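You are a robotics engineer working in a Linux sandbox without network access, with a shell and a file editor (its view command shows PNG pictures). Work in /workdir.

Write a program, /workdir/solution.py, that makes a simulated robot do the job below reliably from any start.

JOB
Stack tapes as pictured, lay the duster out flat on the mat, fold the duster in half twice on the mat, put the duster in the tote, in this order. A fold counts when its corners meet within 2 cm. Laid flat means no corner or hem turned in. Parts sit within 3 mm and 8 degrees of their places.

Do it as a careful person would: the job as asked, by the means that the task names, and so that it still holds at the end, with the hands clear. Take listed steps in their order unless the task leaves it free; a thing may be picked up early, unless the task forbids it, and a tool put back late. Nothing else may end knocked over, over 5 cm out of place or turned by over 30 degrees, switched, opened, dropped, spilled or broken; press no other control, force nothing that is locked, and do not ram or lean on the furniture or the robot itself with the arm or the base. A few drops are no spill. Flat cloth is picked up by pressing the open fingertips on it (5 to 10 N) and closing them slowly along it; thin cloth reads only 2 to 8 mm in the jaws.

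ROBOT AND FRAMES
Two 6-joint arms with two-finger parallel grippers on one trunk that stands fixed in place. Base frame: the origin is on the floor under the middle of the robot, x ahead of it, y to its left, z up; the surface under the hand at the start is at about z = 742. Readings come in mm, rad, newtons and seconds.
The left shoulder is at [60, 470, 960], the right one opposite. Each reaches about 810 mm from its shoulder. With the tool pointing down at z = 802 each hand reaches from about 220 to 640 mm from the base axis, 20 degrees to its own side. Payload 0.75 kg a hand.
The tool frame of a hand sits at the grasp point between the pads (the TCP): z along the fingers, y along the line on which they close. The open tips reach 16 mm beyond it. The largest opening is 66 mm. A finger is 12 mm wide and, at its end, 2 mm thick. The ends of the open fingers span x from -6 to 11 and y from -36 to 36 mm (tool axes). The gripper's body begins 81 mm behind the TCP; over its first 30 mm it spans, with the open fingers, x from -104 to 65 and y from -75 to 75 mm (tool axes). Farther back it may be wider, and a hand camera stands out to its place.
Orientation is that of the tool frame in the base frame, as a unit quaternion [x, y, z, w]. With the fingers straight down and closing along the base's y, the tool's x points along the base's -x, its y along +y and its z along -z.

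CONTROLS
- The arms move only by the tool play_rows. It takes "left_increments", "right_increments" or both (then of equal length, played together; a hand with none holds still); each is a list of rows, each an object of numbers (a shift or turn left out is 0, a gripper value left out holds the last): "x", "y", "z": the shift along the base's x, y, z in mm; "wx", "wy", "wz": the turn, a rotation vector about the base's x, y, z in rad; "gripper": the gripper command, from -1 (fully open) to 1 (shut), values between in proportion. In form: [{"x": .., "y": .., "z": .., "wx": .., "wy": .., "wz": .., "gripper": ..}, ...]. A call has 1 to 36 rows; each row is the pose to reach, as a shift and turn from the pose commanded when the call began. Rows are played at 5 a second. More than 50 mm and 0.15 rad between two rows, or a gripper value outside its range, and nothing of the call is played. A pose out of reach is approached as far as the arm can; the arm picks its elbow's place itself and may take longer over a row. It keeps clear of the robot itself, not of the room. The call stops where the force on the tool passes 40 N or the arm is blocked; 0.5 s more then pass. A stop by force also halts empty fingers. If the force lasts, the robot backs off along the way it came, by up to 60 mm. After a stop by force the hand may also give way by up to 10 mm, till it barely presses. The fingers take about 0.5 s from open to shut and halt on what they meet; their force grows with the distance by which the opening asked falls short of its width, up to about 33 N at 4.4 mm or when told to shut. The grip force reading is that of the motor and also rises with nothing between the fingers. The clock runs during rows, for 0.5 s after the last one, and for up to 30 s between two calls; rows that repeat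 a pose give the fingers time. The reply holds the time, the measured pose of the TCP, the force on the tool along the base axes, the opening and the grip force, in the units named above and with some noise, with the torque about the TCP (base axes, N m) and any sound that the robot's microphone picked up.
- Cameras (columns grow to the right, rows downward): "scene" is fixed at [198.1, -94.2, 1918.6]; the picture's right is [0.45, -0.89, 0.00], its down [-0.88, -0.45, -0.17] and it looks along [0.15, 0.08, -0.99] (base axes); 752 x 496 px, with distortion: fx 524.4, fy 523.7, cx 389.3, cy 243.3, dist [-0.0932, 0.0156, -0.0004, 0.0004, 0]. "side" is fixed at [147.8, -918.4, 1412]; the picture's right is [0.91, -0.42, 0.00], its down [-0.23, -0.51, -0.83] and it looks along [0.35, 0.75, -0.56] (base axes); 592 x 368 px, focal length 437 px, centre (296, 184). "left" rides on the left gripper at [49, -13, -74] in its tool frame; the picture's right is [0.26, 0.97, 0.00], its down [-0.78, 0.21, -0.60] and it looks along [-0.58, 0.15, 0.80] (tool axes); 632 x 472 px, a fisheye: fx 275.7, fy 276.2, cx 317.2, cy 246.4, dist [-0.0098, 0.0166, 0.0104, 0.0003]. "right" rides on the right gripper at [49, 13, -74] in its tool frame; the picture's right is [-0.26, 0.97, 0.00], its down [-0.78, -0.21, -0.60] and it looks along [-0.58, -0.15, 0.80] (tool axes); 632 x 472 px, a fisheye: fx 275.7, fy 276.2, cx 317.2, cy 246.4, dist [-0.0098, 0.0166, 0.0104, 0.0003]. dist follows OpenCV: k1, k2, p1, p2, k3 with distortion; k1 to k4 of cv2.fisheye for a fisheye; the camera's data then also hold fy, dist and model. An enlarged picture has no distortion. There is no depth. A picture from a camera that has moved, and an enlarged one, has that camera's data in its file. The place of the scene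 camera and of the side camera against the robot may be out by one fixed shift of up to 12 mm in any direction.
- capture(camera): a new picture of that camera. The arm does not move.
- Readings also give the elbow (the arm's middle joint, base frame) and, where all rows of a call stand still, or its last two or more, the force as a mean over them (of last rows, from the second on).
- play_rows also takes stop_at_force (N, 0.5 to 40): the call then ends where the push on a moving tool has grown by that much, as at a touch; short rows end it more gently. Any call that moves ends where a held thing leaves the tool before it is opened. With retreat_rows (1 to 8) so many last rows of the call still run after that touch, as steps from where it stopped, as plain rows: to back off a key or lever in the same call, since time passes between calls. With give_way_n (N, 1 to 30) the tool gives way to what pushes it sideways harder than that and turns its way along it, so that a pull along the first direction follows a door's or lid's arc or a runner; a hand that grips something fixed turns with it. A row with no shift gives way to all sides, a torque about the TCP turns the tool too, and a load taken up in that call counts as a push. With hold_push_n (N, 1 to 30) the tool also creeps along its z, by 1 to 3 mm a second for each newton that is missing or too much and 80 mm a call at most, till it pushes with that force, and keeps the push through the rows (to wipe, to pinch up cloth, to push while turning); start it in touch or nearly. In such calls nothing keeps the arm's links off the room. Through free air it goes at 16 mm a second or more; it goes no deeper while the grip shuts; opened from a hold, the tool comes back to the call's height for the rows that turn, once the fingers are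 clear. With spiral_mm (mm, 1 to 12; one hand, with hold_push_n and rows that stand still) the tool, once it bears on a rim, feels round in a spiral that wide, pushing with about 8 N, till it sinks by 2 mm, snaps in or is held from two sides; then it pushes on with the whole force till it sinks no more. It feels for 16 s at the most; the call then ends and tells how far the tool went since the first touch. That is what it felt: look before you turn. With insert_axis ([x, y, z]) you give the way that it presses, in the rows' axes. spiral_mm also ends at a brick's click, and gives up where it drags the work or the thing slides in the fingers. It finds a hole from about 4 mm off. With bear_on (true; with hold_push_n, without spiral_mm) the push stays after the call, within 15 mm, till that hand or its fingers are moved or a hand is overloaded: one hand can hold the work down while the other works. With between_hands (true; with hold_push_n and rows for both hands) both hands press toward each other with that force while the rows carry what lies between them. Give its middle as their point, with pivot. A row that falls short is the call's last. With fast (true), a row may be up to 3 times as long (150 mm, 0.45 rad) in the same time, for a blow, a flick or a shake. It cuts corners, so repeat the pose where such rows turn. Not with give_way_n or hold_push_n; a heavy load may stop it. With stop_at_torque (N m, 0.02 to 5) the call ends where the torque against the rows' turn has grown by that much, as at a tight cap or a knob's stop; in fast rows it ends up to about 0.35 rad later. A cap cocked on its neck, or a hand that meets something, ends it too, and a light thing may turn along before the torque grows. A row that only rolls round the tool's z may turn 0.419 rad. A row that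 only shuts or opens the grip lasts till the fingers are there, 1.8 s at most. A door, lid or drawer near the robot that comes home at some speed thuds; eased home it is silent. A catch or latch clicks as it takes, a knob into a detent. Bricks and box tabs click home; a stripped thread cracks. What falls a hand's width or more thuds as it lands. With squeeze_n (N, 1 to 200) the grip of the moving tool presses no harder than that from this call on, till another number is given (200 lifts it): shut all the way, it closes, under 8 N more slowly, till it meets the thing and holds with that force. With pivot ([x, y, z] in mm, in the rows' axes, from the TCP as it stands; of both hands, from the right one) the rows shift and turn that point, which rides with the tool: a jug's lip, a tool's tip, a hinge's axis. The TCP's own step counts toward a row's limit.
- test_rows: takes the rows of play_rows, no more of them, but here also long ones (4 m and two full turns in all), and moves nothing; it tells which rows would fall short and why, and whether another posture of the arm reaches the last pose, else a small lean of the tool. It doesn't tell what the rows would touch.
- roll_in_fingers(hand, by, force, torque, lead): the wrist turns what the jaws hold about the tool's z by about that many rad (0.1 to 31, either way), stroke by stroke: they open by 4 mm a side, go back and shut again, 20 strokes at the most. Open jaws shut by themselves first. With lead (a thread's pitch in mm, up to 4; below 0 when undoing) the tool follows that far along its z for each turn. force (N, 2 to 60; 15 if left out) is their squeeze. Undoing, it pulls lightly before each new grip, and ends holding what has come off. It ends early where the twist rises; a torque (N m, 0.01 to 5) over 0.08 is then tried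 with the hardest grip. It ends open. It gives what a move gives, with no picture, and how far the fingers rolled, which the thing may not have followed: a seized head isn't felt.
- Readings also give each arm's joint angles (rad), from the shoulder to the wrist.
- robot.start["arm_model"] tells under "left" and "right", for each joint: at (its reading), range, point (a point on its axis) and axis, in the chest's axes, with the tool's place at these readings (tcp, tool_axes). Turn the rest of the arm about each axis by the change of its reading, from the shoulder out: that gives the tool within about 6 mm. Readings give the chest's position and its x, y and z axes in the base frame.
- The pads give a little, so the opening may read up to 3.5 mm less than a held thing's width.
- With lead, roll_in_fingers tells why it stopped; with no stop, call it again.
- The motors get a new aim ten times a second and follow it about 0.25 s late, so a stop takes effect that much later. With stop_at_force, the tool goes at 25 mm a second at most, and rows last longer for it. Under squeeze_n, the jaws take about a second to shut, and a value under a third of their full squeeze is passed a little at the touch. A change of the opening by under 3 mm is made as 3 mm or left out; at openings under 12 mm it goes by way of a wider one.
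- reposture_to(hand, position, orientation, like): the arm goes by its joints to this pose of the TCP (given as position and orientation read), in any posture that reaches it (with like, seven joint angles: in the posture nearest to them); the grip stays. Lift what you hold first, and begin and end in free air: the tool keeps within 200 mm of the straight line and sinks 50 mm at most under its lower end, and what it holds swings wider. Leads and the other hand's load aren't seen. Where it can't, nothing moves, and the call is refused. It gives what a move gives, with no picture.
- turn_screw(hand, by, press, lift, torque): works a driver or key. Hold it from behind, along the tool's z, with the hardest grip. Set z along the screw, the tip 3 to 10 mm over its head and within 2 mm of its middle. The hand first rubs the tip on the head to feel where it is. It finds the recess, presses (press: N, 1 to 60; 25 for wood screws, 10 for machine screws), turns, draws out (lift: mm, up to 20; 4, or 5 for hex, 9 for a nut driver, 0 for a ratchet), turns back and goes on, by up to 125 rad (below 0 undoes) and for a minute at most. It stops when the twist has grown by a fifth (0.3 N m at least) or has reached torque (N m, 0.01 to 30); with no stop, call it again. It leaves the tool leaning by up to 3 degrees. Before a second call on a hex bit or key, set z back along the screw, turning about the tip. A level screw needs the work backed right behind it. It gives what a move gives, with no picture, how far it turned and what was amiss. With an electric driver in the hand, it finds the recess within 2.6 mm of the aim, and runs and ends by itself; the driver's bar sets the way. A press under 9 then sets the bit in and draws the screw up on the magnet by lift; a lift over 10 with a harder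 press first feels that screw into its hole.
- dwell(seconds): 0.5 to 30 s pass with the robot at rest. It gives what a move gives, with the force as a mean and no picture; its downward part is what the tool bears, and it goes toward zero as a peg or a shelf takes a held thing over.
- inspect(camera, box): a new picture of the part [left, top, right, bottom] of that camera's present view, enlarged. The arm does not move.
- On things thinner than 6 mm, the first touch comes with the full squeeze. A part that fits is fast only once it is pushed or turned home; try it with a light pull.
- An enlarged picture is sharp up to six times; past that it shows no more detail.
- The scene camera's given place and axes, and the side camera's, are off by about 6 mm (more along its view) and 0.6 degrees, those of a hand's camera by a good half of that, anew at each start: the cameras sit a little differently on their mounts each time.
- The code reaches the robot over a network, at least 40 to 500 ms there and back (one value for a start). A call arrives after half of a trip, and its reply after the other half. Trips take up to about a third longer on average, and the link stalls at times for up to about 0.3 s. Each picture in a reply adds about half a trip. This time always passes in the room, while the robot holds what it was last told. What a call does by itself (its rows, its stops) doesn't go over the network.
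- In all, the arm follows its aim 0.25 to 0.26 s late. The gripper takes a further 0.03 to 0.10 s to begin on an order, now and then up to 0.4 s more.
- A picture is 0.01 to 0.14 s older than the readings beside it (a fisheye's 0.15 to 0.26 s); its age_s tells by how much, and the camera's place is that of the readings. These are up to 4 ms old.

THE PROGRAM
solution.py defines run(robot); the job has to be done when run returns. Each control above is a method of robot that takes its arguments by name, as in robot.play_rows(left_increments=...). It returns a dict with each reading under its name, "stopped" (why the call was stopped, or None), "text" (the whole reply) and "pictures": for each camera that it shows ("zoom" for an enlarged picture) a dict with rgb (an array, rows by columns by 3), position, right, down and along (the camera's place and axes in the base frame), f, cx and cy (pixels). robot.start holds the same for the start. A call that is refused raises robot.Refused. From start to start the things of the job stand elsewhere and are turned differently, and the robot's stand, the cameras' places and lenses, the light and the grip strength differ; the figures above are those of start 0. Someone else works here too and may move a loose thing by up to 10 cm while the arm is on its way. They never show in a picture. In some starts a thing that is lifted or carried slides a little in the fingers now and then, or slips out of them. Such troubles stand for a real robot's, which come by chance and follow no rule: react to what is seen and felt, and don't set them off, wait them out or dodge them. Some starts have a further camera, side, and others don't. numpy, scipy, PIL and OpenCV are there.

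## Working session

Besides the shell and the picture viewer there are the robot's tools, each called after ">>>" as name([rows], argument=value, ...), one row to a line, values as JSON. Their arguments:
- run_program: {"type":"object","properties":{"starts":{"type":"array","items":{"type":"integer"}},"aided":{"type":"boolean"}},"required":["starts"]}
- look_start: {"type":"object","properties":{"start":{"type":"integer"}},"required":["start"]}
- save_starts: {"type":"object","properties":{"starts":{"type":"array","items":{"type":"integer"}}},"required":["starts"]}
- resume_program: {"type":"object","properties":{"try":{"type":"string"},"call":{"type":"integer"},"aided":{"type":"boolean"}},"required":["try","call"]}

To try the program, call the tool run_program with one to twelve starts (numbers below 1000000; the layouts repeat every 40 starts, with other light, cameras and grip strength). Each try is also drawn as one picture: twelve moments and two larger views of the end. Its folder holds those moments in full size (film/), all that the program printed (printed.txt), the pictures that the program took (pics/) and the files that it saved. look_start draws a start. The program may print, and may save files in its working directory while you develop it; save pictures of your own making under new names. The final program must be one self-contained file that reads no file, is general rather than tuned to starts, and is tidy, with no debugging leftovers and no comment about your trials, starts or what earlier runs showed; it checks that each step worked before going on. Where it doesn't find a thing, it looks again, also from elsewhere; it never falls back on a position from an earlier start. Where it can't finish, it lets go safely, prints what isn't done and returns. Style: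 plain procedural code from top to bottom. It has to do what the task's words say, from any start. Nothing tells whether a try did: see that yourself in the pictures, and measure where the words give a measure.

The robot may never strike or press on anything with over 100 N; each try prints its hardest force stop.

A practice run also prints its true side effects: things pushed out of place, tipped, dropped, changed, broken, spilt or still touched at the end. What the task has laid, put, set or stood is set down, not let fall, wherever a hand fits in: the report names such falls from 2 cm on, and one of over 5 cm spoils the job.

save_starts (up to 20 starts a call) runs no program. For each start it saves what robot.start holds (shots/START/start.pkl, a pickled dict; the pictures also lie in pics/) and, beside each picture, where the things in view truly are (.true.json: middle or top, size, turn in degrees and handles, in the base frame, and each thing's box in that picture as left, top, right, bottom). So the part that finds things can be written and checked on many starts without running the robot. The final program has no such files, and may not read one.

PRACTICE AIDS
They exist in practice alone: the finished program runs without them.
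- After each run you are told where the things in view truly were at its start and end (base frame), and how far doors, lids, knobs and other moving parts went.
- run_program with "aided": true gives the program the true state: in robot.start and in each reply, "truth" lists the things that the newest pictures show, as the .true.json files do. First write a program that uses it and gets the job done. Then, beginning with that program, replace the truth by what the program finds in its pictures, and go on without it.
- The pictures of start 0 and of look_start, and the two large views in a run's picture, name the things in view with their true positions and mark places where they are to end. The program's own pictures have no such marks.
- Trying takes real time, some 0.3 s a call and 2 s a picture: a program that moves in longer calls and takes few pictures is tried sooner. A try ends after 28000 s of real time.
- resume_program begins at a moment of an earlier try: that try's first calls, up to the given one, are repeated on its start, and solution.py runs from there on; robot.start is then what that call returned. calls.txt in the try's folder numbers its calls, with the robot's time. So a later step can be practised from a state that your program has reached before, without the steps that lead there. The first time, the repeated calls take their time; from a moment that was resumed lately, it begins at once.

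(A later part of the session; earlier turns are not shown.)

```bash
cd /workdir; cat src/h_spread.py src/dev.py
```

```text
# ---------------------------------------------------------------- laying the duster flat

def hem_spot(outline, index):
    return spot_at(outline, index, 0.45)


def first_plan(hand, outline, merit, least, spot=hem_spot, top_only=False):
    """The hand's grip at the best point of the outline that it reaches and whose merit passes least, or None."""
    for place in state["missed"]:
        merit = merit - 0.4 * (norm(outline - place) < 35)
    for index in 5 * np.argsort(-merit[::5]):
        if merit[index] < least:
            break
        plan = plan_grip(hand, outline, spot(outline, index), GRIP_SPAN / 2 + (5 if top_only else -GRIP_MARGIN))
        if plan:
            note('choose', hand, 'merit %.2f of %.2f' % (merit[index], merit.max()))  # DEV
            return plan
    return None


def loose_end(hand, outline, hems, top_only=False):
    """A grip on a bare hem beside a corner, or else at the end that sticks out most; or None."""
    square = np.exp(-((angles_along(outline, 16) - 1.65) / 0.4) ** 2)
    corner = square * np.sqrt(np.roll(hems, 20) * np.roll(hems, -20))
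    beside = np.max([np.roll(corner, sense * step) for sense in (-1, 1) for step in range(INSET - 6, INSET + 3)], axis=0)
    out = norm(outline - outline.mean(0))
    return (first_plan(hand, outline, np.sqrt(hems * beside) * (0.5 + out / 400), 0.3, top_only=top_only)
            or first_plan(hand, outline, out / 200 + 0.25 * square, -1, spot_at, top_only))


def fetch(plan):
    """The right hand draws the duster to where the left one reaches it."""
    if not take({"right": plan}):
        return give_up(["right"])
    goal = at((on_mat(nearest() + 55, 0)[0], 90), MAT_Z + 10)
    carry({"right": [tip("right") + 160 * UP, goal + 160 * UP, goal]}, {"right": outward("right", goal)})
    release(["right"])


def trail_left(yaw):
    """The left hand hangs the duster up and trails it down leftward, which lays its lowest part bare."""
    start = at((on_mat(nearest() + 60, 0)[0], max(-140, on_mat(0, -185)[1])), MAT_Z + 420)
    end = at(start[:2] + (0, 550), MAT_Z + 22)
    top = at(tip("left")[:2] + 0.45 * (start - tip("left"))[:2], MAT_Z + 460)
    if not carry({"left": line(tip("left"), top, 4) + line(top, start, 4)}, {"left": yaw}, 35, 5):
        return False
    bend = start + (0, 130, -45)
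    return carry({"left": line(start, bend, 2) + line(bend, end, 6)}, {"left": yaw}, 25, 1)


def open_out(plan):
    """Hold the duster by two hems and trail it down doubled askew, which lays a whole hem bare."""
    if not take({"left": plan}):
        return give_up(["left"])
    yaws = sorted((0.0, -2.7), key=lambda yaw: abs(yaw - hand_yaw("left"))) + [-1.3]
    for yaw, least in zip(yaws, (0.45, 0.35, 0.15)):
        if not trail_left(yaw):
            return give_up(["left"])
        DEV['tag'] = 'T%.1f' % yaw  # DEV
        pic, outline = see_duster(["right"])
        DEV['tag'] = ''  # DEV
        apart = norm(outline - tip("left")[:2])
        note('tail %.0f' % apart.max())  # DEV
        if apart.max() < 0.9 * DUSTER_SIDE:
            break
        merit = hem_likeness(pic, outline) * np.interp(apart, (180, 250, 350, 410), (0, 1, 1, 0.35))
        second = first_plan("right", outline, merit, least)
        if second and take({"right": second}):
            return spread(False, True)
        if second:
            give_up(["right"])
            park(["right"])
    release(["left"])


def pull(hand):
    """The force across the arm's plane, where the joints' friction hardly shows."""
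    force = np.array(state["reading"].get(hand + "_mean force", state["reading"][hand + "_wrist_force"]))
    return -SIDE[hand] * force[:2] @ across(heading(outward(hand, tip(hand))))


def carry_both(stops, span, yaws, step=25.0, rest=0):
    """Take the hands, span apart across the mat, through stops (x and y on the mat, height)."""
    return carry({hand: [at(on_mat(x, y + SIDE[hand] * span / 2), MAT_Z + height) for x, y, height in stops] for hand in HANDS},
                 yaws, step, rest)


def spread(by_hem, away):
    """Lift the duster with both hands, draw it taut and trail it down over the mat, toward the robot or away from it."""
    held = (tip("left") - tip("right"))[:2]
    middle, span = (tip("left") + tip("right"))[:2] / 2, norm(held) - 6
    swing = wrap(state["mat"][1] + np.pi / 2 - bearing(held))
    yaws = {hand: hand_yaw(hand) + swing for hand in HANDS}
    free = DUSTER_SIDE - 20
    side = np.clip(-state["mat"][0][1], -12, 12) if by_hem else max(25, 20 - state["mat"][0][1])
    high = on_mat(-60, side)
    routes = {hand: [at(middle + share ** 2 * (high - middle) + SIDE[hand] * span / 2 * heading(bearing(held) + swing * share ** 2),
                        MAT_Z + (free + 30) * min(1, 1.3 * share)) for share in np.linspace(0.15, 1, 7)] for hand in HANDS}
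    if not carry(routes, yaws, 30, 3):
        return give_up()
    while span < 1.45 * DUSTER_SIDE and pull("left") + pull("right") < 2.5 and holds_cloth(HANDS):
        note('  span', round(span), round(norm(tip('left') - tip('right')), 1), 'pull %.1f %.1f' % (pull('left'), pull('right')), grip_width('left'), grip_width('right'))  # DEV
        span += 9
        carry_both([(-60, side, free + 30)], span, yaws, 30, 2)
    span = norm(tip("left") - tip("right")) - 3
    note('taut', round(span), 'away', away, 'swing %.2f' % swing, 'pull %.1f %.1f' % (pull('left'), pull('right')))  # DEV
    near = nearest() + TAB
    if away:
        end = near + min(DUSTER_SIDE, DUSTER_SIDE ** 2 / (span + INSET)) - 2 * TAB
        approach = [(-222, side, free + 30), (-222, side, end - near - 10)]
        trail = [(-120, side, end - near - 35), (end - 25, side, 32)]
    else:
        end = near
        approach = [(205, side, free + 30), (195, side, free + 8)]
        trail = [(85, side, free - 25), (end + 25, side, 32)]
    if not carry_both(approach, span, yaws, 25, 3):
        return give_up()
    for hand in HANDS:
        trust_reading(hand, 0.5)
    carry_both(trail, span, yaws, 22)
    for hand in HANDS:
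        trust_reading(hand)
    carry_both([(end, side, 14)], span, yaws, 12, 1)
    for hand in HANDS: show(hand, 'down %s' % from_mat(tip(hand)))  # DEV
    release()


def hem_grips(outline, hems):
    """Grips for both hands, far apart on one straight hem, or None."""
    count, options, plans = len(outline), [], {}
    flaws = 1.5 * np.maximum(abs(angles_along(outline, INSET + 6) - np.pi), 0.3) ** 2 - 0.3 * hems
    for place in state["missed"]:
        flaws += 0.25 * (norm(outline - place) < 16)
    for first in range(0, count, 5):
        for last in np.arange(first + 170, first + 280, 5) % count:
            hem = stretch(outline, first, last)
            length, likeness = norm(hem[-1] - hem[0]), stretch(hems, first, last).mean()
            if 0.9 * len(hem) < length < DUSTER_SIDE - 2 * INSET + 6 and likeness > 0.38 and bulge(hem) < 24:
                facing = across(unit(hem[-1] - hem[0]))[0]
                options.append((length / 200 + likeness + 0.15 * facing - flaws[first] - flaws[last], first, last))
    for merit, first, last in sorted(options, reverse=True):
        if merit < 1.4:
            break
        lean = round(parting_lean(norm(outline[first] - outline[last])), 1)
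        for ends in ((first, last), (last, first)):
            if abs(wrap(bearing(outline[ends[0]] - outline[ends[1]]) - np.pi / 2)) < 1.9:
                for hand, index in zip(HANDS, ends):
                    if (hand, index, lean) not in plans:
                        plans[hand, index, lean] = plan_grip(hand, outline, hem_spot(outline, index), least=lean)
                pair = [plans[hand, index, lean] for hand, index in zip(HANDS, ends)]
                if all(pair) and keep_apart(*(tip_pose(at(plan[1], MAT_Z), plan[2]) for plan in pair)):
                    note('hem merit %.2f of %.2f' % (merit, max(options)[0]), 'length %.0f' % norm(outline[first] - outline[last]), 'like %.2f' % stretch(hems, first, last).mean())  # DEV
                    return dict(zip(HANDS, pair))
    note('no hem', max(options, default=None))  # DEV
    return None


def smooth_dent(outline, treated):
    """Pat or stroke out the deepest dent of the outline that was not treated thrice; tells whether there was one."""
    depths = depths_in(outline, fit_box(outline))
    corners = fit_box(outline)
    tried = sum((norm(outline - place) < 25 for place in treated), np.zeros(len(outline), int))
    index = np.argmax(depths * (tried < 3))
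    depth = max(depths[index], norm(corners - outline[index]).min() * (norm(corners - outline[index]).min() < 1.7 * depths[index]))
    stroking = (tried[index] + DEV['first']) % 2
    plans = {hand: plan_grip(hand, outline, spot_at(outline, index, 0.3), depth + 15 if stroking else 17) for hand in HANDS}
    plans = sorted(((plan, hand) for hand, plan in plans.items() if plan), key=lambda option: option[0][0])
    if depths[index] < 5.5 or not plans:
        return False
    (_, place, rotation, way), hand = plans[0]
    treated.append(outline[index])
    note('PAT', 'stroke' if stroking else 'pat', hand, outline[index].round().tolist(), 'depth %.1f %.1f' % (depths[index], depth), 'lean %.2f' % norm(tilt_of(rotation)))  # DEV
    if not stroking:
        pat({hand: (place, rotation)}, {hand: np.clip(1.5 * depth, 12, 26) * way}, {hand: place - 5 * way})
    elif come_down({hand: (place, rotation)}, {hand: -way}):
        stroke({hand: -way}, min(2 * depth + 28, 64))
    return True


def near_hem_is_clean(outline):
    """Whether the hem that faces the robot lies whole, straight and where both hands reach it upright."""
    ends = near_end(outline)
    first, last = (norm(outline - ends[hand]).argmin() for hand in HANDS)
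    return (max(norm(outline - corner).min() for corner in ends.values()) < 11 and bulge(stretch(outline, first, last)) < 16
            and abs(norm(ends["left"] - ends["right"]) - DUSTER_SIDE) < 22 and abs(hem_yaw(ends)) < 0.4
            and all(nearest() - 22 < from_mat(corner)[0] < nearest() + 70 for corner in ends.values()))


def lay_flat():
    """Open the duster step by step until it lies flat on the mat; its outline."""
    rounds, spreads, touch_ups, patted, respread_last = 0, 0, 0, [], False
    for _ in range(DEV.get('steps', 40)):
        pic, outline = see_duster()
        if lies_flat(outline, 30) and len(patted) < 7 and smooth_dent(outline, patted):
            continue
        if lies_flat(outline, 12 + 3 * touch_ups):
            return outline
        hems, nearly, patted = hem_likeness(pic, outline), openness(outline) > 0.85, []
        respread_last = openness(outline) > 0.8 and not respread_last and near_hem_is_clean(outline)
        if respread_last:
            note('ACTION', 'respread')  # DEV
            respread(outline)
            continue
        plans = spreads < (5 if nearly else 3) and hem_grips(outline, hems)
        note('ACTION', 'hem' if plans else 'open')  # DEV
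        if plans:
            spreads, touch_ups = spreads + 1, touch_ups + nearly
            if take(plans):
                spread(True, (outline.mean(0) - tip("right")[:2]) @ across((tip("left") - tip("right"))[:2]) > 0)
            else:
                give_up()
            continue
        rounds, spreads = rounds + 1, 0
        plan = loose_end("left", outline, hems, rounds % 4 == 0)
        if plan:
            open_out(plan)
        elif loose_end("right", outline, hems):
            fetch(loose_end("right", outline, hems))
        else:
            break
    raise Unfinished("the duster could not be laid flat")


# ---------------------------------------------------------------- DEV ONLY
import time, pickle, sys, traceback, os
np.set_printoptions(suppress=True, linewidth=200, precision=1)
DEV = {'t0': time.time(), 'n': 0, 'truth': {}, 'log': None}
def note(*a):
    if DEV['log'] is None: DEV['log'] = open('notes.txt', 'w')
    print('[%d %.0fs %.0fr]' % (DEV['n'], state['reading'].get('time_s', 0), time.time() - DEV['t0']), *a, file=DEV['log'], flush=True)
class Spy:
    def __init__(s, r): s.r = r; s.start = r.start; s.Refused = r.Refused
    def __getattr__(s, n):
        f = getattr(s.r, n)
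        def g(**k):
            DEV['n'] += 1
            r = f(**k)
            for t in r.get('truth') or []:
                DEV['truth'][t['name'] + ('_box' if t['name'] == 'tote' and 'centre' in t else '')] = t
            if r.get('stopped'): note('stopped:', r['stopped'])
            extra = [l for l in r['text'].split('\n') if not l.startswith(('left_', 'right_', 'chest', 'time_s', 'taken', 'stopped')) and 'times; it' not in l and 'joints allow' not in l and 'stops so far' not in l]
            if extra: note('said:', ' | '.join(extra))
            return r
        return g
def show(hand, tag=''):
    r = state['reading']; p, R = where(hand); a = aimed(hand)
    note(tag, hand, 'tip', tip(hand), 'lag', p - a[0], np.degrees(turn_between(a[1], R)), 'F', r.get(hand + '_mean force', r[hand + '_wrist_force']), 'w', grip_width(hand), 'gf', r[hand + '_grip_force'])
def true_to_world(p):
    m = DEV['truth']['mat']; p = np.array(p, float)
    return at(on_mat(*(p[:2] - m['top'][:2])), p[2])
def true_corners():
    return np.array([true_to_world(p) for p in DEV['truth']['duster']['own_corners']])
def keep(name, obj):
    pickle.dump(obj, open(name + '.pkl', 'wb'))
def keep_pic(name, pic, **k):
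    q = {a: b for a, b in pic.items() if a != 'rgb'}; q['png'] = cv2.imencode('.png', pic['rgb'])[1]
    keep('%03d_%s' % (DEV['n'], name), dict(pic=q, truth=dict(DEV['truth']), mat=state.get('mat'), **k))
def keep_state(name='state'):
    st = {k: v for k, v in state.items() if k not in ('robot', 'reading', 'views', 'fingers')}
    st['views'] = {h: [{a: b for a, b in p.items() if a != 'rgb'} for p in state['views'][h]] for h in HANDS}
    st['fingers'] = {h: ({a: b for a, b in p.items() if a != 'rgb'}, e) for h, (p, e) in state['fingers'].items()}
    keep('%03d_%s' % (DEV['n'], name), (st, DEV['truth'], DEV['n']))
def load_state(robot, path):
    st, tr, n = pickle.load(open(path, 'rb')); state['missed'] = []; state['cut'] = {}; state.update(st); state['robot'] = robot; state['reading'] = robot.start; DEV['truth'] = tr; DEV['n'] = n
def cal_report():
    note('mat', state['mat'][0], np.degrees(state['mat'][1]), 'true', DEV['truth'].get('mat', {}).get('top'), 'scene', state['scene_pose'][0] - given_pose(state['scene'])[0], np.degrees(turn_between(given_pose(state['scene'])[1], state['scene_pose'][1])))
    for h in HANDS:
        e = state['errors'][h]
        ms = [edge_misfit(p, p['edge'], hand_camera_pose(p, e)) for p in state['views'][h]]
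        p, ed = state['fingers'][h]
        note(h, np.degrees(e[:9]), e[9:15], np.degrees(e[15:]), [(len(m), round(float(np.median(abs(m))), 2)) for m in ms], 'fing %.2f' % np.median(abs(edge_misfit(p, ed, mounted(camera_in_tool(p), e)))))


def guarded(f):
    def g(robot):
        try: f(Spy(robot))
        except Exception as e:
            note(traceback.format_exc()); print('EXC', repr(e), traceback.extract_tb(e.__traceback__)[-1][1:3])
    return g
def log_cloth(pic, outline):
    if 'duster' in DEV['truth']:
        keep_pic('cloth', pic, outline=outline, corners=true_corners(), tag=DEV.get('tag'))
        note('cloth open %.2f' % openness(outline), DEV['truth']['duster']['lies_open'], np.c_[from_mat(true_corners()), true_corners()[:, 2]].round().astype(int).tolist())
    else:
        keep_pic('cloth', pic, outline=outline, tag=DEV.get('tag')); note('cloth open %.2f' % openness(outline))
    keep_state()
def log_pinch(hand, grip):
    note('pinch', hand, from_mat(grip[0]), 'off', tip(hand) - at(grip[0], MAT_Z), 'lean %.2f' % norm(tilt_of(where(hand)[1])), 'w', grip_width(hand))
def snap(hand, tag, box=(200, 70, 460, 270)):
    keep_pic('p_' + tag, dict(state['robot'].inspect(camera=hand, box=list(box))['pictures']['zoom']))
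def named_corners(o):
    c = fit_box(o); m = from_mat(c) - from_mat(c).mean(0)
    return {k: c[np.argmax(m @ v)] for k, v in dict(nl=(-1, 1), nr=(-1, -1), fl=(1, 1), fr=(1, -1)).items()}
def probe(poses):
    args = {}
    for h, pose in poses.items():
        pose = as_read(h, pose); place, rot = state['aim'][h]
        args[h + '_increments'] = [dict(zip(("x", "y", "z", "wx", "wy", "wz"), np.r_[pose[0] - place, turn_between(rot, pose[1])].tolist()))]
    return state['robot'].r.test_rows(**args)['text'][:230].replace('\n', ' | ')
def short_end(o):
    c = fit_box(o); sides = [(c[k], c[k - 1]) for k in range(4) if norm(c[k] - c[k - 1]) < 230]
    a, b = min(sides, key=lambda s: s[0][0] + s[1][0])
    return dict(left=a, right=b) if a[1] > b[1] else dict(left=b, right=a)
def variant():
    p = '/workdir/tmp/variant'; k = int(open(p).read()); open(p, 'w').write(str(k + 1)); return k
def tc(tag=''):
    look('scene'); c = true_corners()
    note(tag, np.c_[from_mat(c), c[:, 2]].round().astype(int).tolist(), 'spread %.0f' % norm(c[:, None] - c[None]).max())
def zoom_corners(tag):
    c = true_corners()
    done = []
    for p in c:
        if all(norm(p - q) > 60 for q in done):
            done.append(p); keep_pic('p_' + tag, look_closely(at(p, MAT_Z), 55), corners=c)
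def pairs():
    c = true_corners(); m = np.c_[from_mat(c), c[:, 2]]
    k = min(([(0, 1), (3, 2)], [(0, 3), (1, 2)]), key=lambda ps: sum(norm(c[a] - c[b]) for a, b in ps))
    note('PAIRS', [((m[a] - m[b]).round().tolist(), round(float(norm(c[a] - c[b])))) for a, b in k], c[:, 2].tolist())
def f1_report(tag):
    look('scene'); c = true_corners(); m = np.c_[c[:, :2] @ fold_axes().T, c[:, 2] - 743]
    top = DEV['top']; bot = [i for i in range(4) if i not in top]
    L2, L3 = sorted(top, key=lambda i: -m[i, 0]); L1, L4 = sorted(bot, key=lambda i: -m[i, 0]); DEV['L'] = [L1, L2, L3, L4]; DEV.pop('axes', 0)
    note('REP', tag, '2-1', (m[L2] - m[L1])[:2].round(), 'z', m[[L1, L2], 2].round(), '3-4', (m[L3] - m[L4])[:2].round(), 'z', m[[L4, L3], 2].round(), 'pairs %.0f %.0f' % (norm(m[L2] - m[L1]), norm(m[L3] - m[L4])))
def f2_report(tag):
    look('scene'); c = true_corners(); m = np.c_[c[:, :2] @ fold_axes(c).T, c[:, 2] - 743][DEV['L']]
    note('REP', tag, ' '.join('(%3.0f %3.0f %2.0f)' % (*(p - m[0])[:2], p[2]) for p in m[1:]), 'z1 %.0f' % m[0, 2], 'all %.0f' % norm(m[:, None] - m[None]).max(), 'at', from_mat(c[DEV['L'][0]]).round())
def mark_top():
    look('scene'); DEV['top'] = list(np.argsort(-true_corners()[:, 2])[:2])
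def fold_axes(c=None):
    if c is not None and 'axes' in DEV: return DEV['axes']
    s = SIDE[open_hand()]; a = heading(s * FOLD_SKEW)
    if c is not None and from_mat(c)[:, 1].mean() < -200: a = heading(state['tote'][1])
    return np.array([a, s * across(a)])
def held_report(tag):
    look('scene'); c = true_corners()[DEV['L']]; h = open_hand(); way = heading(held_hem()[1]); ax = np.array([way, SIDE[h] * across(way)])
    note('REP', tag, 'from tip', [np.r_[ax @ (p - tip(h))[:2], p[2] - tip(h)[2]].round().astype(int).tolist() for p in c], 'span %.0f' % norm(tip('left') - tip('right')), [grip_width(h) for h in HANDS])
```

```bash
cd /workdir; cat src/i_fold.py
```

```text
# ---------------------------------------------------------------- folding

def corner_in(pic, guess, out, side, z=MAT_Z + 3):
    """Where a picture shows the corner expected at guess, with edges facing out and side, and how much its tip is cut off; or None."""
    outline = cloth_outline(pic, guess - 15 * (out + side), 70, z, 1000)
    if outline is None:
        return None
    local = (outline - guess) @ np.array([out, side]).T
    inside = local[local.sum(1).argmax()] - local
    edges = [local[(abs(inside[:, 1 - i] - 14) < 7) & (inside[:, i] < 25), i] for i in (0, 1)]
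    if min(map(len, edges)) == 0:
        return None
    around = local[norm(inside) < 50]
    return guess + edges[0].max() * out + edges[1].max() * side, (around.max(0).sum() - around.sum(1).max()) / np.sqrt(2)


def hem_yaw(ends):
    """The bearing across a hem with these ends (hand: place), the left hand's end being on the left."""
    return bearing(ends["left"] - ends["right"]) - np.pi / 2


def see_corners(guesses, sense, tolerance, hands=HANDS):
    """Each hand looks at its corner of a hem that faces along its yaw (sense 1) or against it; the corners, or None."""
    way, corners = heading(hem_yaw(guesses)), dict(guesses)
    for hand in hands:
        pic = look(hand)
        found = corner_in(pic, guesses[hand], sense * way, SIDE[hand] * across(way))
        if tolerance > 30: keep_pic('p_' + hand, pic, guess=guesses[hand], way=way)  # DEV
        note('corner', hand, found and ((found[0] - guesses[hand]) @ np.array([way, across(way)]).T, from_mat(found[0]), round(float(found[1]), 1)))  # DEV
        if found is None or norm(found[0] - guesses[hand]) > tolerance:
            return None
        corners[hand], state["cut"][hand] = found
    return corners


def hem_rotation(hand, yaw):
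    """The hand's rotation on a hem: closing across it, and leaning along it so that the wrists keep apart."""
    return tool(yaw - SIDE[hand] * np.pi / 2, state["hem"]["lean"][hand])


def hem_points(corners, ahead):
    """Where the hands hold a hem with these corners, moved ahead along its yaw."""
    way = heading(hem_yaw(corners))
    return {hand: corners[hand] + ahead * way - SIDE[hand] * state["hem"]["inset"][hand] * across(way) for hand in HANDS}


def hem_at(middle, yaw):
    """The corners of the held hem when it has this middle and yaw."""
    return {hand: middle + SIDE[hand] * state["hem"]["length"] / 2 * across(heading(yaw)) for hand in HANDS}


def held_hem():
    """The middle of the held hem and the bearing across it."""
    tips, insets = {hand: tip(hand)[:2] for hand in HANDS}, state["hem"]["inset"]
    yaw = hem_yaw(tips)
    return (tips["left"] + tips["right"] + (insets["left"] - insets["right"]) * across(heading(yaw))) / 2, yaw


def carry_hem(stops, step=18.0, rest=0):
    """Take the held hem through stops (corners, ahead, height); tells whether both hands still have it."""
    move({hand: [leaning(hand, at(hem_points(corners, ahead)[hand], MAT_Z + height), hem_rotation(hand, hem_yaw(corners)))
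                 for corners, ahead, height in stops] for hand in HANDS}, step, rest)
    return holds_cloth(HANDS)


def take_hem(corners, insets, leans, reach, span, close):
    """Pick up the hem between these corners (hand: xy) with both hands; tells whether they have it.

    The fingers land span apart, the inner ones reach mm from the hem, and close(inward) shuts and lifts them."""
    hem = state["hem"] = dict(inset=dict(insets), lean=leans, reach={})
    empty = HANDS

    def grips():
        return {hand: (hem_points(corners, reach - span / 2)[hand], hem_rotation(hand, hem_yaw(corners))) for hand in empty}

    for _ in range(3):
        corners = hover(grips(), span) and see_corners(corners, -1, 25, empty)
        if not corners or not touch_down(grips()):
            return False
        corners = see_corners(corners, -1, 7, empty) or corners
        way = heading(hem_yaw(corners))
        hem.setdefault("span", norm(tip("left") - tip("right")))
        for hand in empty:
            hem["inset"][hand] = SIDE[hand] * (corners[hand] - tip(hand)[:2]) @ across(way)
            hem["reach"][hand] = (tip(hand)[:2] - corners[hand]) @ way + span / 2
        note('hold', {k: {h: round(float(state['hem'][k][h]), 1) for h in HANDS} for k in ('reach', 'inset')}, round(state['hem']['span']))  # DEV
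        close({hand: way for hand in empty})
        empty = [hand for hand in HANDS if not holds_cloth([hand])]
        if not empty:
            hem["length"] = hem["span"] + sum(hem["inset"].values())
            return True
        if len(empty) == 1:
            move({OTHER[empty[0]]: [shifted(OTHER[empty[0]], 0, 12)]}, 12)
    return False


def see_target(guesses, sense, tab):
    """Hold the hem back from the one with corners near guesses, on which it is to lie, and look at these corners."""
    held = carry_hem([(guesses, -(tab + 75) * sense, 78)], rest=2)
    keep_state('mid'); mark_top() if state['hem']['length'] > 250 else 0  # DEV
    return held and see_corners(guesses, sense, 70)


def lay_on(corners, sense, tab, left_share):
    """Bring the held hem down, tab short of the one with these corners, along its yaw (sense 1) or against it.

    left_share is the weight of the left corner against the right one in lining the hems up."""
    yaw = hem_yaw(corners)
    middle = corners["right"] + left_share * (corners["left"] - corners["right"])
    corners = hem_at(middle + (0.5 - left_share) * state["hem"]["length"] * across(heading(yaw)), yaw)
    for distance, height in ((tab + 28, 42), (tab + 11, 25), (tab, 15)):
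        for hand in HANDS:
            trust_reading(hand)
        carry_hem([(corners, -distance * sense, height)], 12, 1)
    for hand in HANDS: note('low', hand, from_mat(tip(hand)), (tip(hand) - at(hem_points(corners, -tab * sense)[hand], MAT_Z + 15)) @ turn(hem_yaw(corners) * UP), grip_width(hand))  # DEV
    keep_state('low')  # DEV
    return holds_cloth(HANDS)


def near_end(outline):
    """The two corners (hand: xy) of the outline's side that faces the robot."""
    corners = fit_box(outline)
    right, left = sorted(corners[np.argsort(from_mat(corners)[:, 0])[:2]], key=lambda corner: corner[1])
    return dict(left=left, right=right)


def open_hand():
    """The hand on whose side the folded duster's open edges lie: the side to which the mat stands."""
    return "left" if state["mat"][0][1] > 0 else "right"


def fold_place():
    """The middle of the first fold's open hem and the bearing across it: askew, so that both hands reach it steeply."""
    side = SIDE[open_hand()]
    far_y = side * min(side * on_mat(0, side * (MAT_HALF[1] - 15))[1], 245)
    near = np.array([on_mat(nearest(), 0)[0], far_y - side * DUSTER_SIDE * np.sin(FOLD_SKEW)])
    return near + DUSTER_SIDE / 2 * heading(side * FOLD_SKEW), side * (FOLD_SKEW - np.pi / 2)


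def pleat_near_hem(outline):
    """Pinch up a pleat beside each corner of the flat duster's near hem; tells whether both hands have one."""
    inset = DEV.get('inset', 20)
    held = take_hem(near_end(outline), dict(left=inset, right=inset), dict(left=0.0, right=0.0), PLEAT, GRIP_SPAN + 2, pinch_up)
    state["hem"]["length"] = state["hem"].get("length", 0) + DEV.get('taut', 6)
    return held


def hang_up(goal, yaw, ahead):
    """Lift the duster by the held hem till it hangs free, ahead of goal along yaw; tells whether the hands still have it."""
    start, start_yaw = held_hem()
    return carry_hem([(hem_at(start + share ** 2 * (goal - start), start_yaw + share ** 2 * (yaw - start_yaw)), ahead * share ** 2,
                       (HANG + 22) * min(1, 0.15 + 1.15 * share)) for share in np.linspace(0.15, 1, 7)], 30, 5)


def carry_by_stages(corners, stages, step, trust):
    """Take the held hem through stages of stops (ahead of corners, height), making up for the arms' lag before each."""
    for stops in stages:
        for hand in HANDS:
            trust_reading(hand, trust)
        if not carry_hem([(corners, ahead, height) for ahead, height in stops], step, 1):
            return False
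    return True


def land_pleats(corners, turn_at):
    """Bring the pleated hem down backward so that its flap trails, then draw the flap out to these corners and let go."""
    way = heading(hem_yaw(corners))
    if not carry_by_stages(corners, (((turn_at + 14, 55), (turn_at, 38)), ((turn_at + 6, 22), (turn_at + 27, 6))), 10, 0.6):
        return give_up()
    keep_state('low'); tc('down')  # DEV
    draw_out({hand: point + (state["hem"]["reach"][hand] - PLEAT) * way for hand, point in hem_points(corners, DEV.get('flap', 25)).items()}, way)
    release()
    return True


def respread(outline):
    """Hang the nearly flat duster up by its near hem and trail it down again."""
    goal, yaw, far = on_mat(nearest() + 4, np.clip(-state["mat"][0][1], -12, 12)), state["mat"][1], DUSTER_SIDE + 45
    if not (pleat_near_hem(outline) and hang_up(goal, yaw, far)
            and carry_by_stages(hem_at(goal, yaw), [((far - 10, HANG + 8), (far - 120, HANG - 25), (100, 92))], 20, 0.5)):
        return give_up()
    return land_pleats(hem_at(goal, yaw), 52)


def trail_lower_half(goal, yaw):
    """Hang the duster up and trail half of it down, its hem's middle aimed at goal; the corners of that hem, or None."""
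    half, guesses = DUSTER_SIDE / 2, hem_at(goal, yaw)
    stops = ((-68, HANG + 8), (60, HANG - 28), (95, HANG - 45), (half + 10, HANG - half))
    if not (hang_up(goal, yaw, -80) and carry_by_stages(guesses, [stops], 18, 0.5)):
        return None
    for hand in HANDS:
        trust_reading(hand, 0.5)
    return see_target(guesses, -1, 32)


def fold_once(outline):
    """Hang the flat duster up by its near hem, turn it and lay it down doubled over, the crease toward the tote.

    Returns the corners of the lower half."""
    if not pleat_near_hem(outline):
        return give_up()
    goal, yaw = fold_place()
    for _ in range(3):
        corners = trail_lower_half(goal, yaw)
        if not holds_cloth(HANDS):
            return give_up()
        if corners and max(state["cut"].values()) < 14 and norm(corners["left"] - corners["right"]) > DUSTER_SIDE - 24:
            break
        note('RELAND')  # DEV
    if not corners:
        return give_up()
    yaw = hem_yaw(corners)
    top = hem_at((corners["left"] + corners["right"]) / 2 + DEV.get('shear', 0) * across(heading(yaw)), yaw)
    near = OTHER[open_hand()]
    state["hem"]["lean"][near] = least_lean(near, at(hem_points(top, 10)[near], MAT_Z), yaw - SIDE[near] * np.pi / 2, spare=20) or 0.0
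    return land_pleats(top, DEV.get('over', 66)) and corners


def line_up(below, bearings, hem, z):
    """Draw the top layer's corners onto those below (hand: xy); the outline, and how far each stays off or None."""
    for attempt in range(3):
        outline = see_duster()[1]
        tops = {hand: top_corner(outline, bearings[hand], hem, z) for hand in below}
        if any(top is None for top in tops.values()):
            return outline, None
        misses = {hand: tops[hand] - below[hand] for hand in below}
        note('MISSES', misses); pairs() if len(below) > 1 else 0  # DEV
        if attempt == 2 or max(map(norm, misses.values())) < 6 and attempt:
            return outline, misses
        inward = {hand: -heading(bearings[hand]) for hand in below}
        grips = {hand: (tops[hand] + 22 * inward[hand], leaning(hand, at(tops[hand], MAT_Z), state["rotations"][hand])[1]) for hand in below}
        pat(grips, {hand: 4 * inward[hand] for hand in below}, {hand: below[hand] + 22 * inward[hand] for hand in below})


def layer_left_behind(hand, way):
    """Whether the hand's camera shows cloth on the mat behind the edge that it holds, which is moving along way."""
    pic = look(hand)
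    colours, _ = plan_view(pic, tip(hand)[:2] - 50 * way, 12, MAT_Z + 2, 1.0)
    keep_pic('p_behind', pic, tip=tip(hand), way=way); note('behind %.2f' % (yellowness(colours) > 0.3).mean())  # DEV
    return (yellowness(colours) > 0.3).mean() > 0.3


def draw_nearer(start, yaw):
    """Draw the oblong by its end, which lay at start, until both hands reach over its other end; the corners expected there, or None."""
    for length in range(int(DUSTER_SIDE), 0, -10):
        guesses = hem_at(start + length * heading(yaw), yaw)
        if all(in_reach(hand, tip_pose(at(point, MAT_Z + 15), hem_rotation(hand, yaw)), 15) for hand, point in hem_points(guesses, -45).items()):
            break
    room = min(point[0] - BODY_FRONT_X - 90 for point in hem_points(guesses, 0).values()) / np.cos(yaw)
    back = np.clip(room, 190, DEV.get('back', 250))
    height = np.interp(back, (190, 220, 250), (170, 143, 105))
    note('draw', length, 'back', back)  # DEV
    if not carry_hem([(guesses, (60 - length - back) / 2, 0.7 * height), (guesses, -back, height)], rest=1):
        return None
    held_report('drawn')  # DEV
    for hand in HANDS:
        trust_reading(hand, 0.5)
    return carry_hem([(guesses, -165, min(145, height + 20))]) and guesses


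def iron_hem(way):
    """Let go of a hem that was turned over along way, and stroke it flat with the opening fingers."""
    play({hand: [aimed(hand)] * 3 for hand in HANDS}, {hand: [14, 20, 24] for hand in HANDS})
    move({hand: [shifted(hand, 0, 60)] for hand in HANDS}, 15)
    snap(open_hand(), 'a'); f2_report('let go')  # DEV
    aside = {hand: DEV.get('aside', 0) * SIDE[hand] * across(way) * (hand == open_hand()) for hand in HANDS}
    move({hand: [shifted(hand, aside[hand] - back * way, height) for back, height in ((45, 60), (45, 17), (DEV.get('behind', 14), 15))] for hand in HANDS},
         12, 1, {hand: 0 for hand in HANDS})
    stroke({hand: way for hand in HANDS}, min(64, DEV.get('sweep', 52) + 18), DEV.get('iron', 0.04))
    snap(open_hand(), 'b')  # DEV


def fold_again(outline):
    """Draw the oblong nearer by its near end, then turn that end over onto the other; the open corner below, or None."""
    span, first, second, ends = DEV.get('sweep', 52), open_hand(), OTHER[open_hand()], near_end(outline)
    inset = DEV.get('inset2', 12); lean = 0.52 + (inset - 28) * 0.0055
    if not take_hem(ends, {first: inset, second: 8}, {first: lean - 0.04, second: lean + 0.04}, span - GRIP_MARGIN, span,
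                    lambda inward: sweep_up(inward, span)):
        return give_up()
    keep_state('held'); held_report('held'); snap(first, 'held', (170, 90, 490, 330))  # DEV
    start = (ends["left"] + ends["right"]) / 2
    yaw = bearing(fit_box(outline).mean(0) - start)
    carry_hem([(hem_at(start, yaw), 85, 50)], rest=1)
    if layer_left_behind(first, heading(yaw)):
        carry_hem([(hem_at(start, yaw), 20, 15)], rest=1)
        return give_up()
    tab = state["hem"]["reach"][first] + DEV.get('tab', 6)
    guesses = draw_nearer(start, yaw)
    corners = guesses and see_target(guesses, 1, tab)
    if not corners or not lay_on(corners, 1, tab, float(first == "left")):
        return give_up()
    held_report('low'); f2_report('low'); snap(first, 'low', (170, 90, 490, 330))  # DEV
    iron_hem(heading(held_hem()[1]))
    release()
    return corners[first]


def is_folded(outline, length):
    """Whether the outline is a neat oblong of this length and half the duster's width."""
    corners = fit_box(outline)
    gaps, stray = box_misfit(outline, corners)
    excess = np.sort(sides_of(corners)) - np.repeat([DUSTER_SIDE / 2, length], 2)
    note('folded? open %.3f' % openness(outline), 'sides', sides_of(corners), 'gaps', gaps, 'stray %.1f' % stray, 'at', from_mat(corners).round().tolist())  # DEV
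    return -20 < excess.min() and excess.max() < 20 and stray < 20


# ---------------------------------------------------------------- into the tote

def put_in_tote(outline):
    """Sweep up the folded duster's last crease, lift it over the rim and trail it down in the tote."""
    ends, span = near_end(outline), DEV.get('tote_span', 60)
    yaw = hem_yaw(ends)
    plan = plan_grip("right", outline, ((ends["left"] + ends["right"]) / 2 + 10 * heading(yaw), yaw, 0.1), span / 2 - GRIP_MARGIN)
    if not plan or not take({"right": plan}, span):
        return give_up(["right"])
    keep_state('held'); snap('right', 'tote', (150, 60, 480, 320))  # DEV
    free, start = DUSTER_SIDE / 2 - span + GRIP_MARGIN, tip("right")[:2]
    if not carry({"right": [at(start + 25 * heading(yaw), MAT_Z + free - 20), at(start + 50 * heading(yaw), MAT_Z + free + 55)]}, {"right": hand_yaw("right")}, 20):
        return give_up(["right"])
    yaws = {"right": hand_yaw("right") + wrap(state["tote"][1] - yaw)}
    carry({"right": line(tip("right"), at(tote_point(135, 0), MAT_Z + free + 55), 4)}, yaws, 20, 3)
    f2_report('hung'); keep_pic('p_side', look('scene'))  # DEV
    for stops in (((128, free + 25), (100, free - 2), (45, free - 30), (5, 45)), ((-10, 14),)):
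        trust_reading("right", 0.7)
        carry({"right": [at(tote_point(x, 0), TOTE_FLOOR_Z + height) for x, height in stops]}, yaws, 12, 1)
    held = holds_cloth(["right"])
    f2_report('landed')  # DEV
    release(["right"])
    return held


def take_from_tote(outline):
    """Lift the duster out of the tote and put it back on the mat."""
    place = tote_point(45, 0)
    inside = outline[(abs((outline - place) @ np.array([heading(state["tote"][1]), across(heading(state["tote"][1]))]).T) < 110).all(1)]
    if len(inside) > 100:
        place = inside.mean(0)
        if take({"right": (0, place, reaching("right", at(place, MAT_Z - 12))[1], heading(0))}):
            goal = at(on_mat(nearest() + 70, 0), MAT_Z + 12)
            carry({"right": [tip("right") + 260 * UP, goal + 270 * UP, goal]}, {"right": outward("right", goal)})
        give_up(["right"])
```

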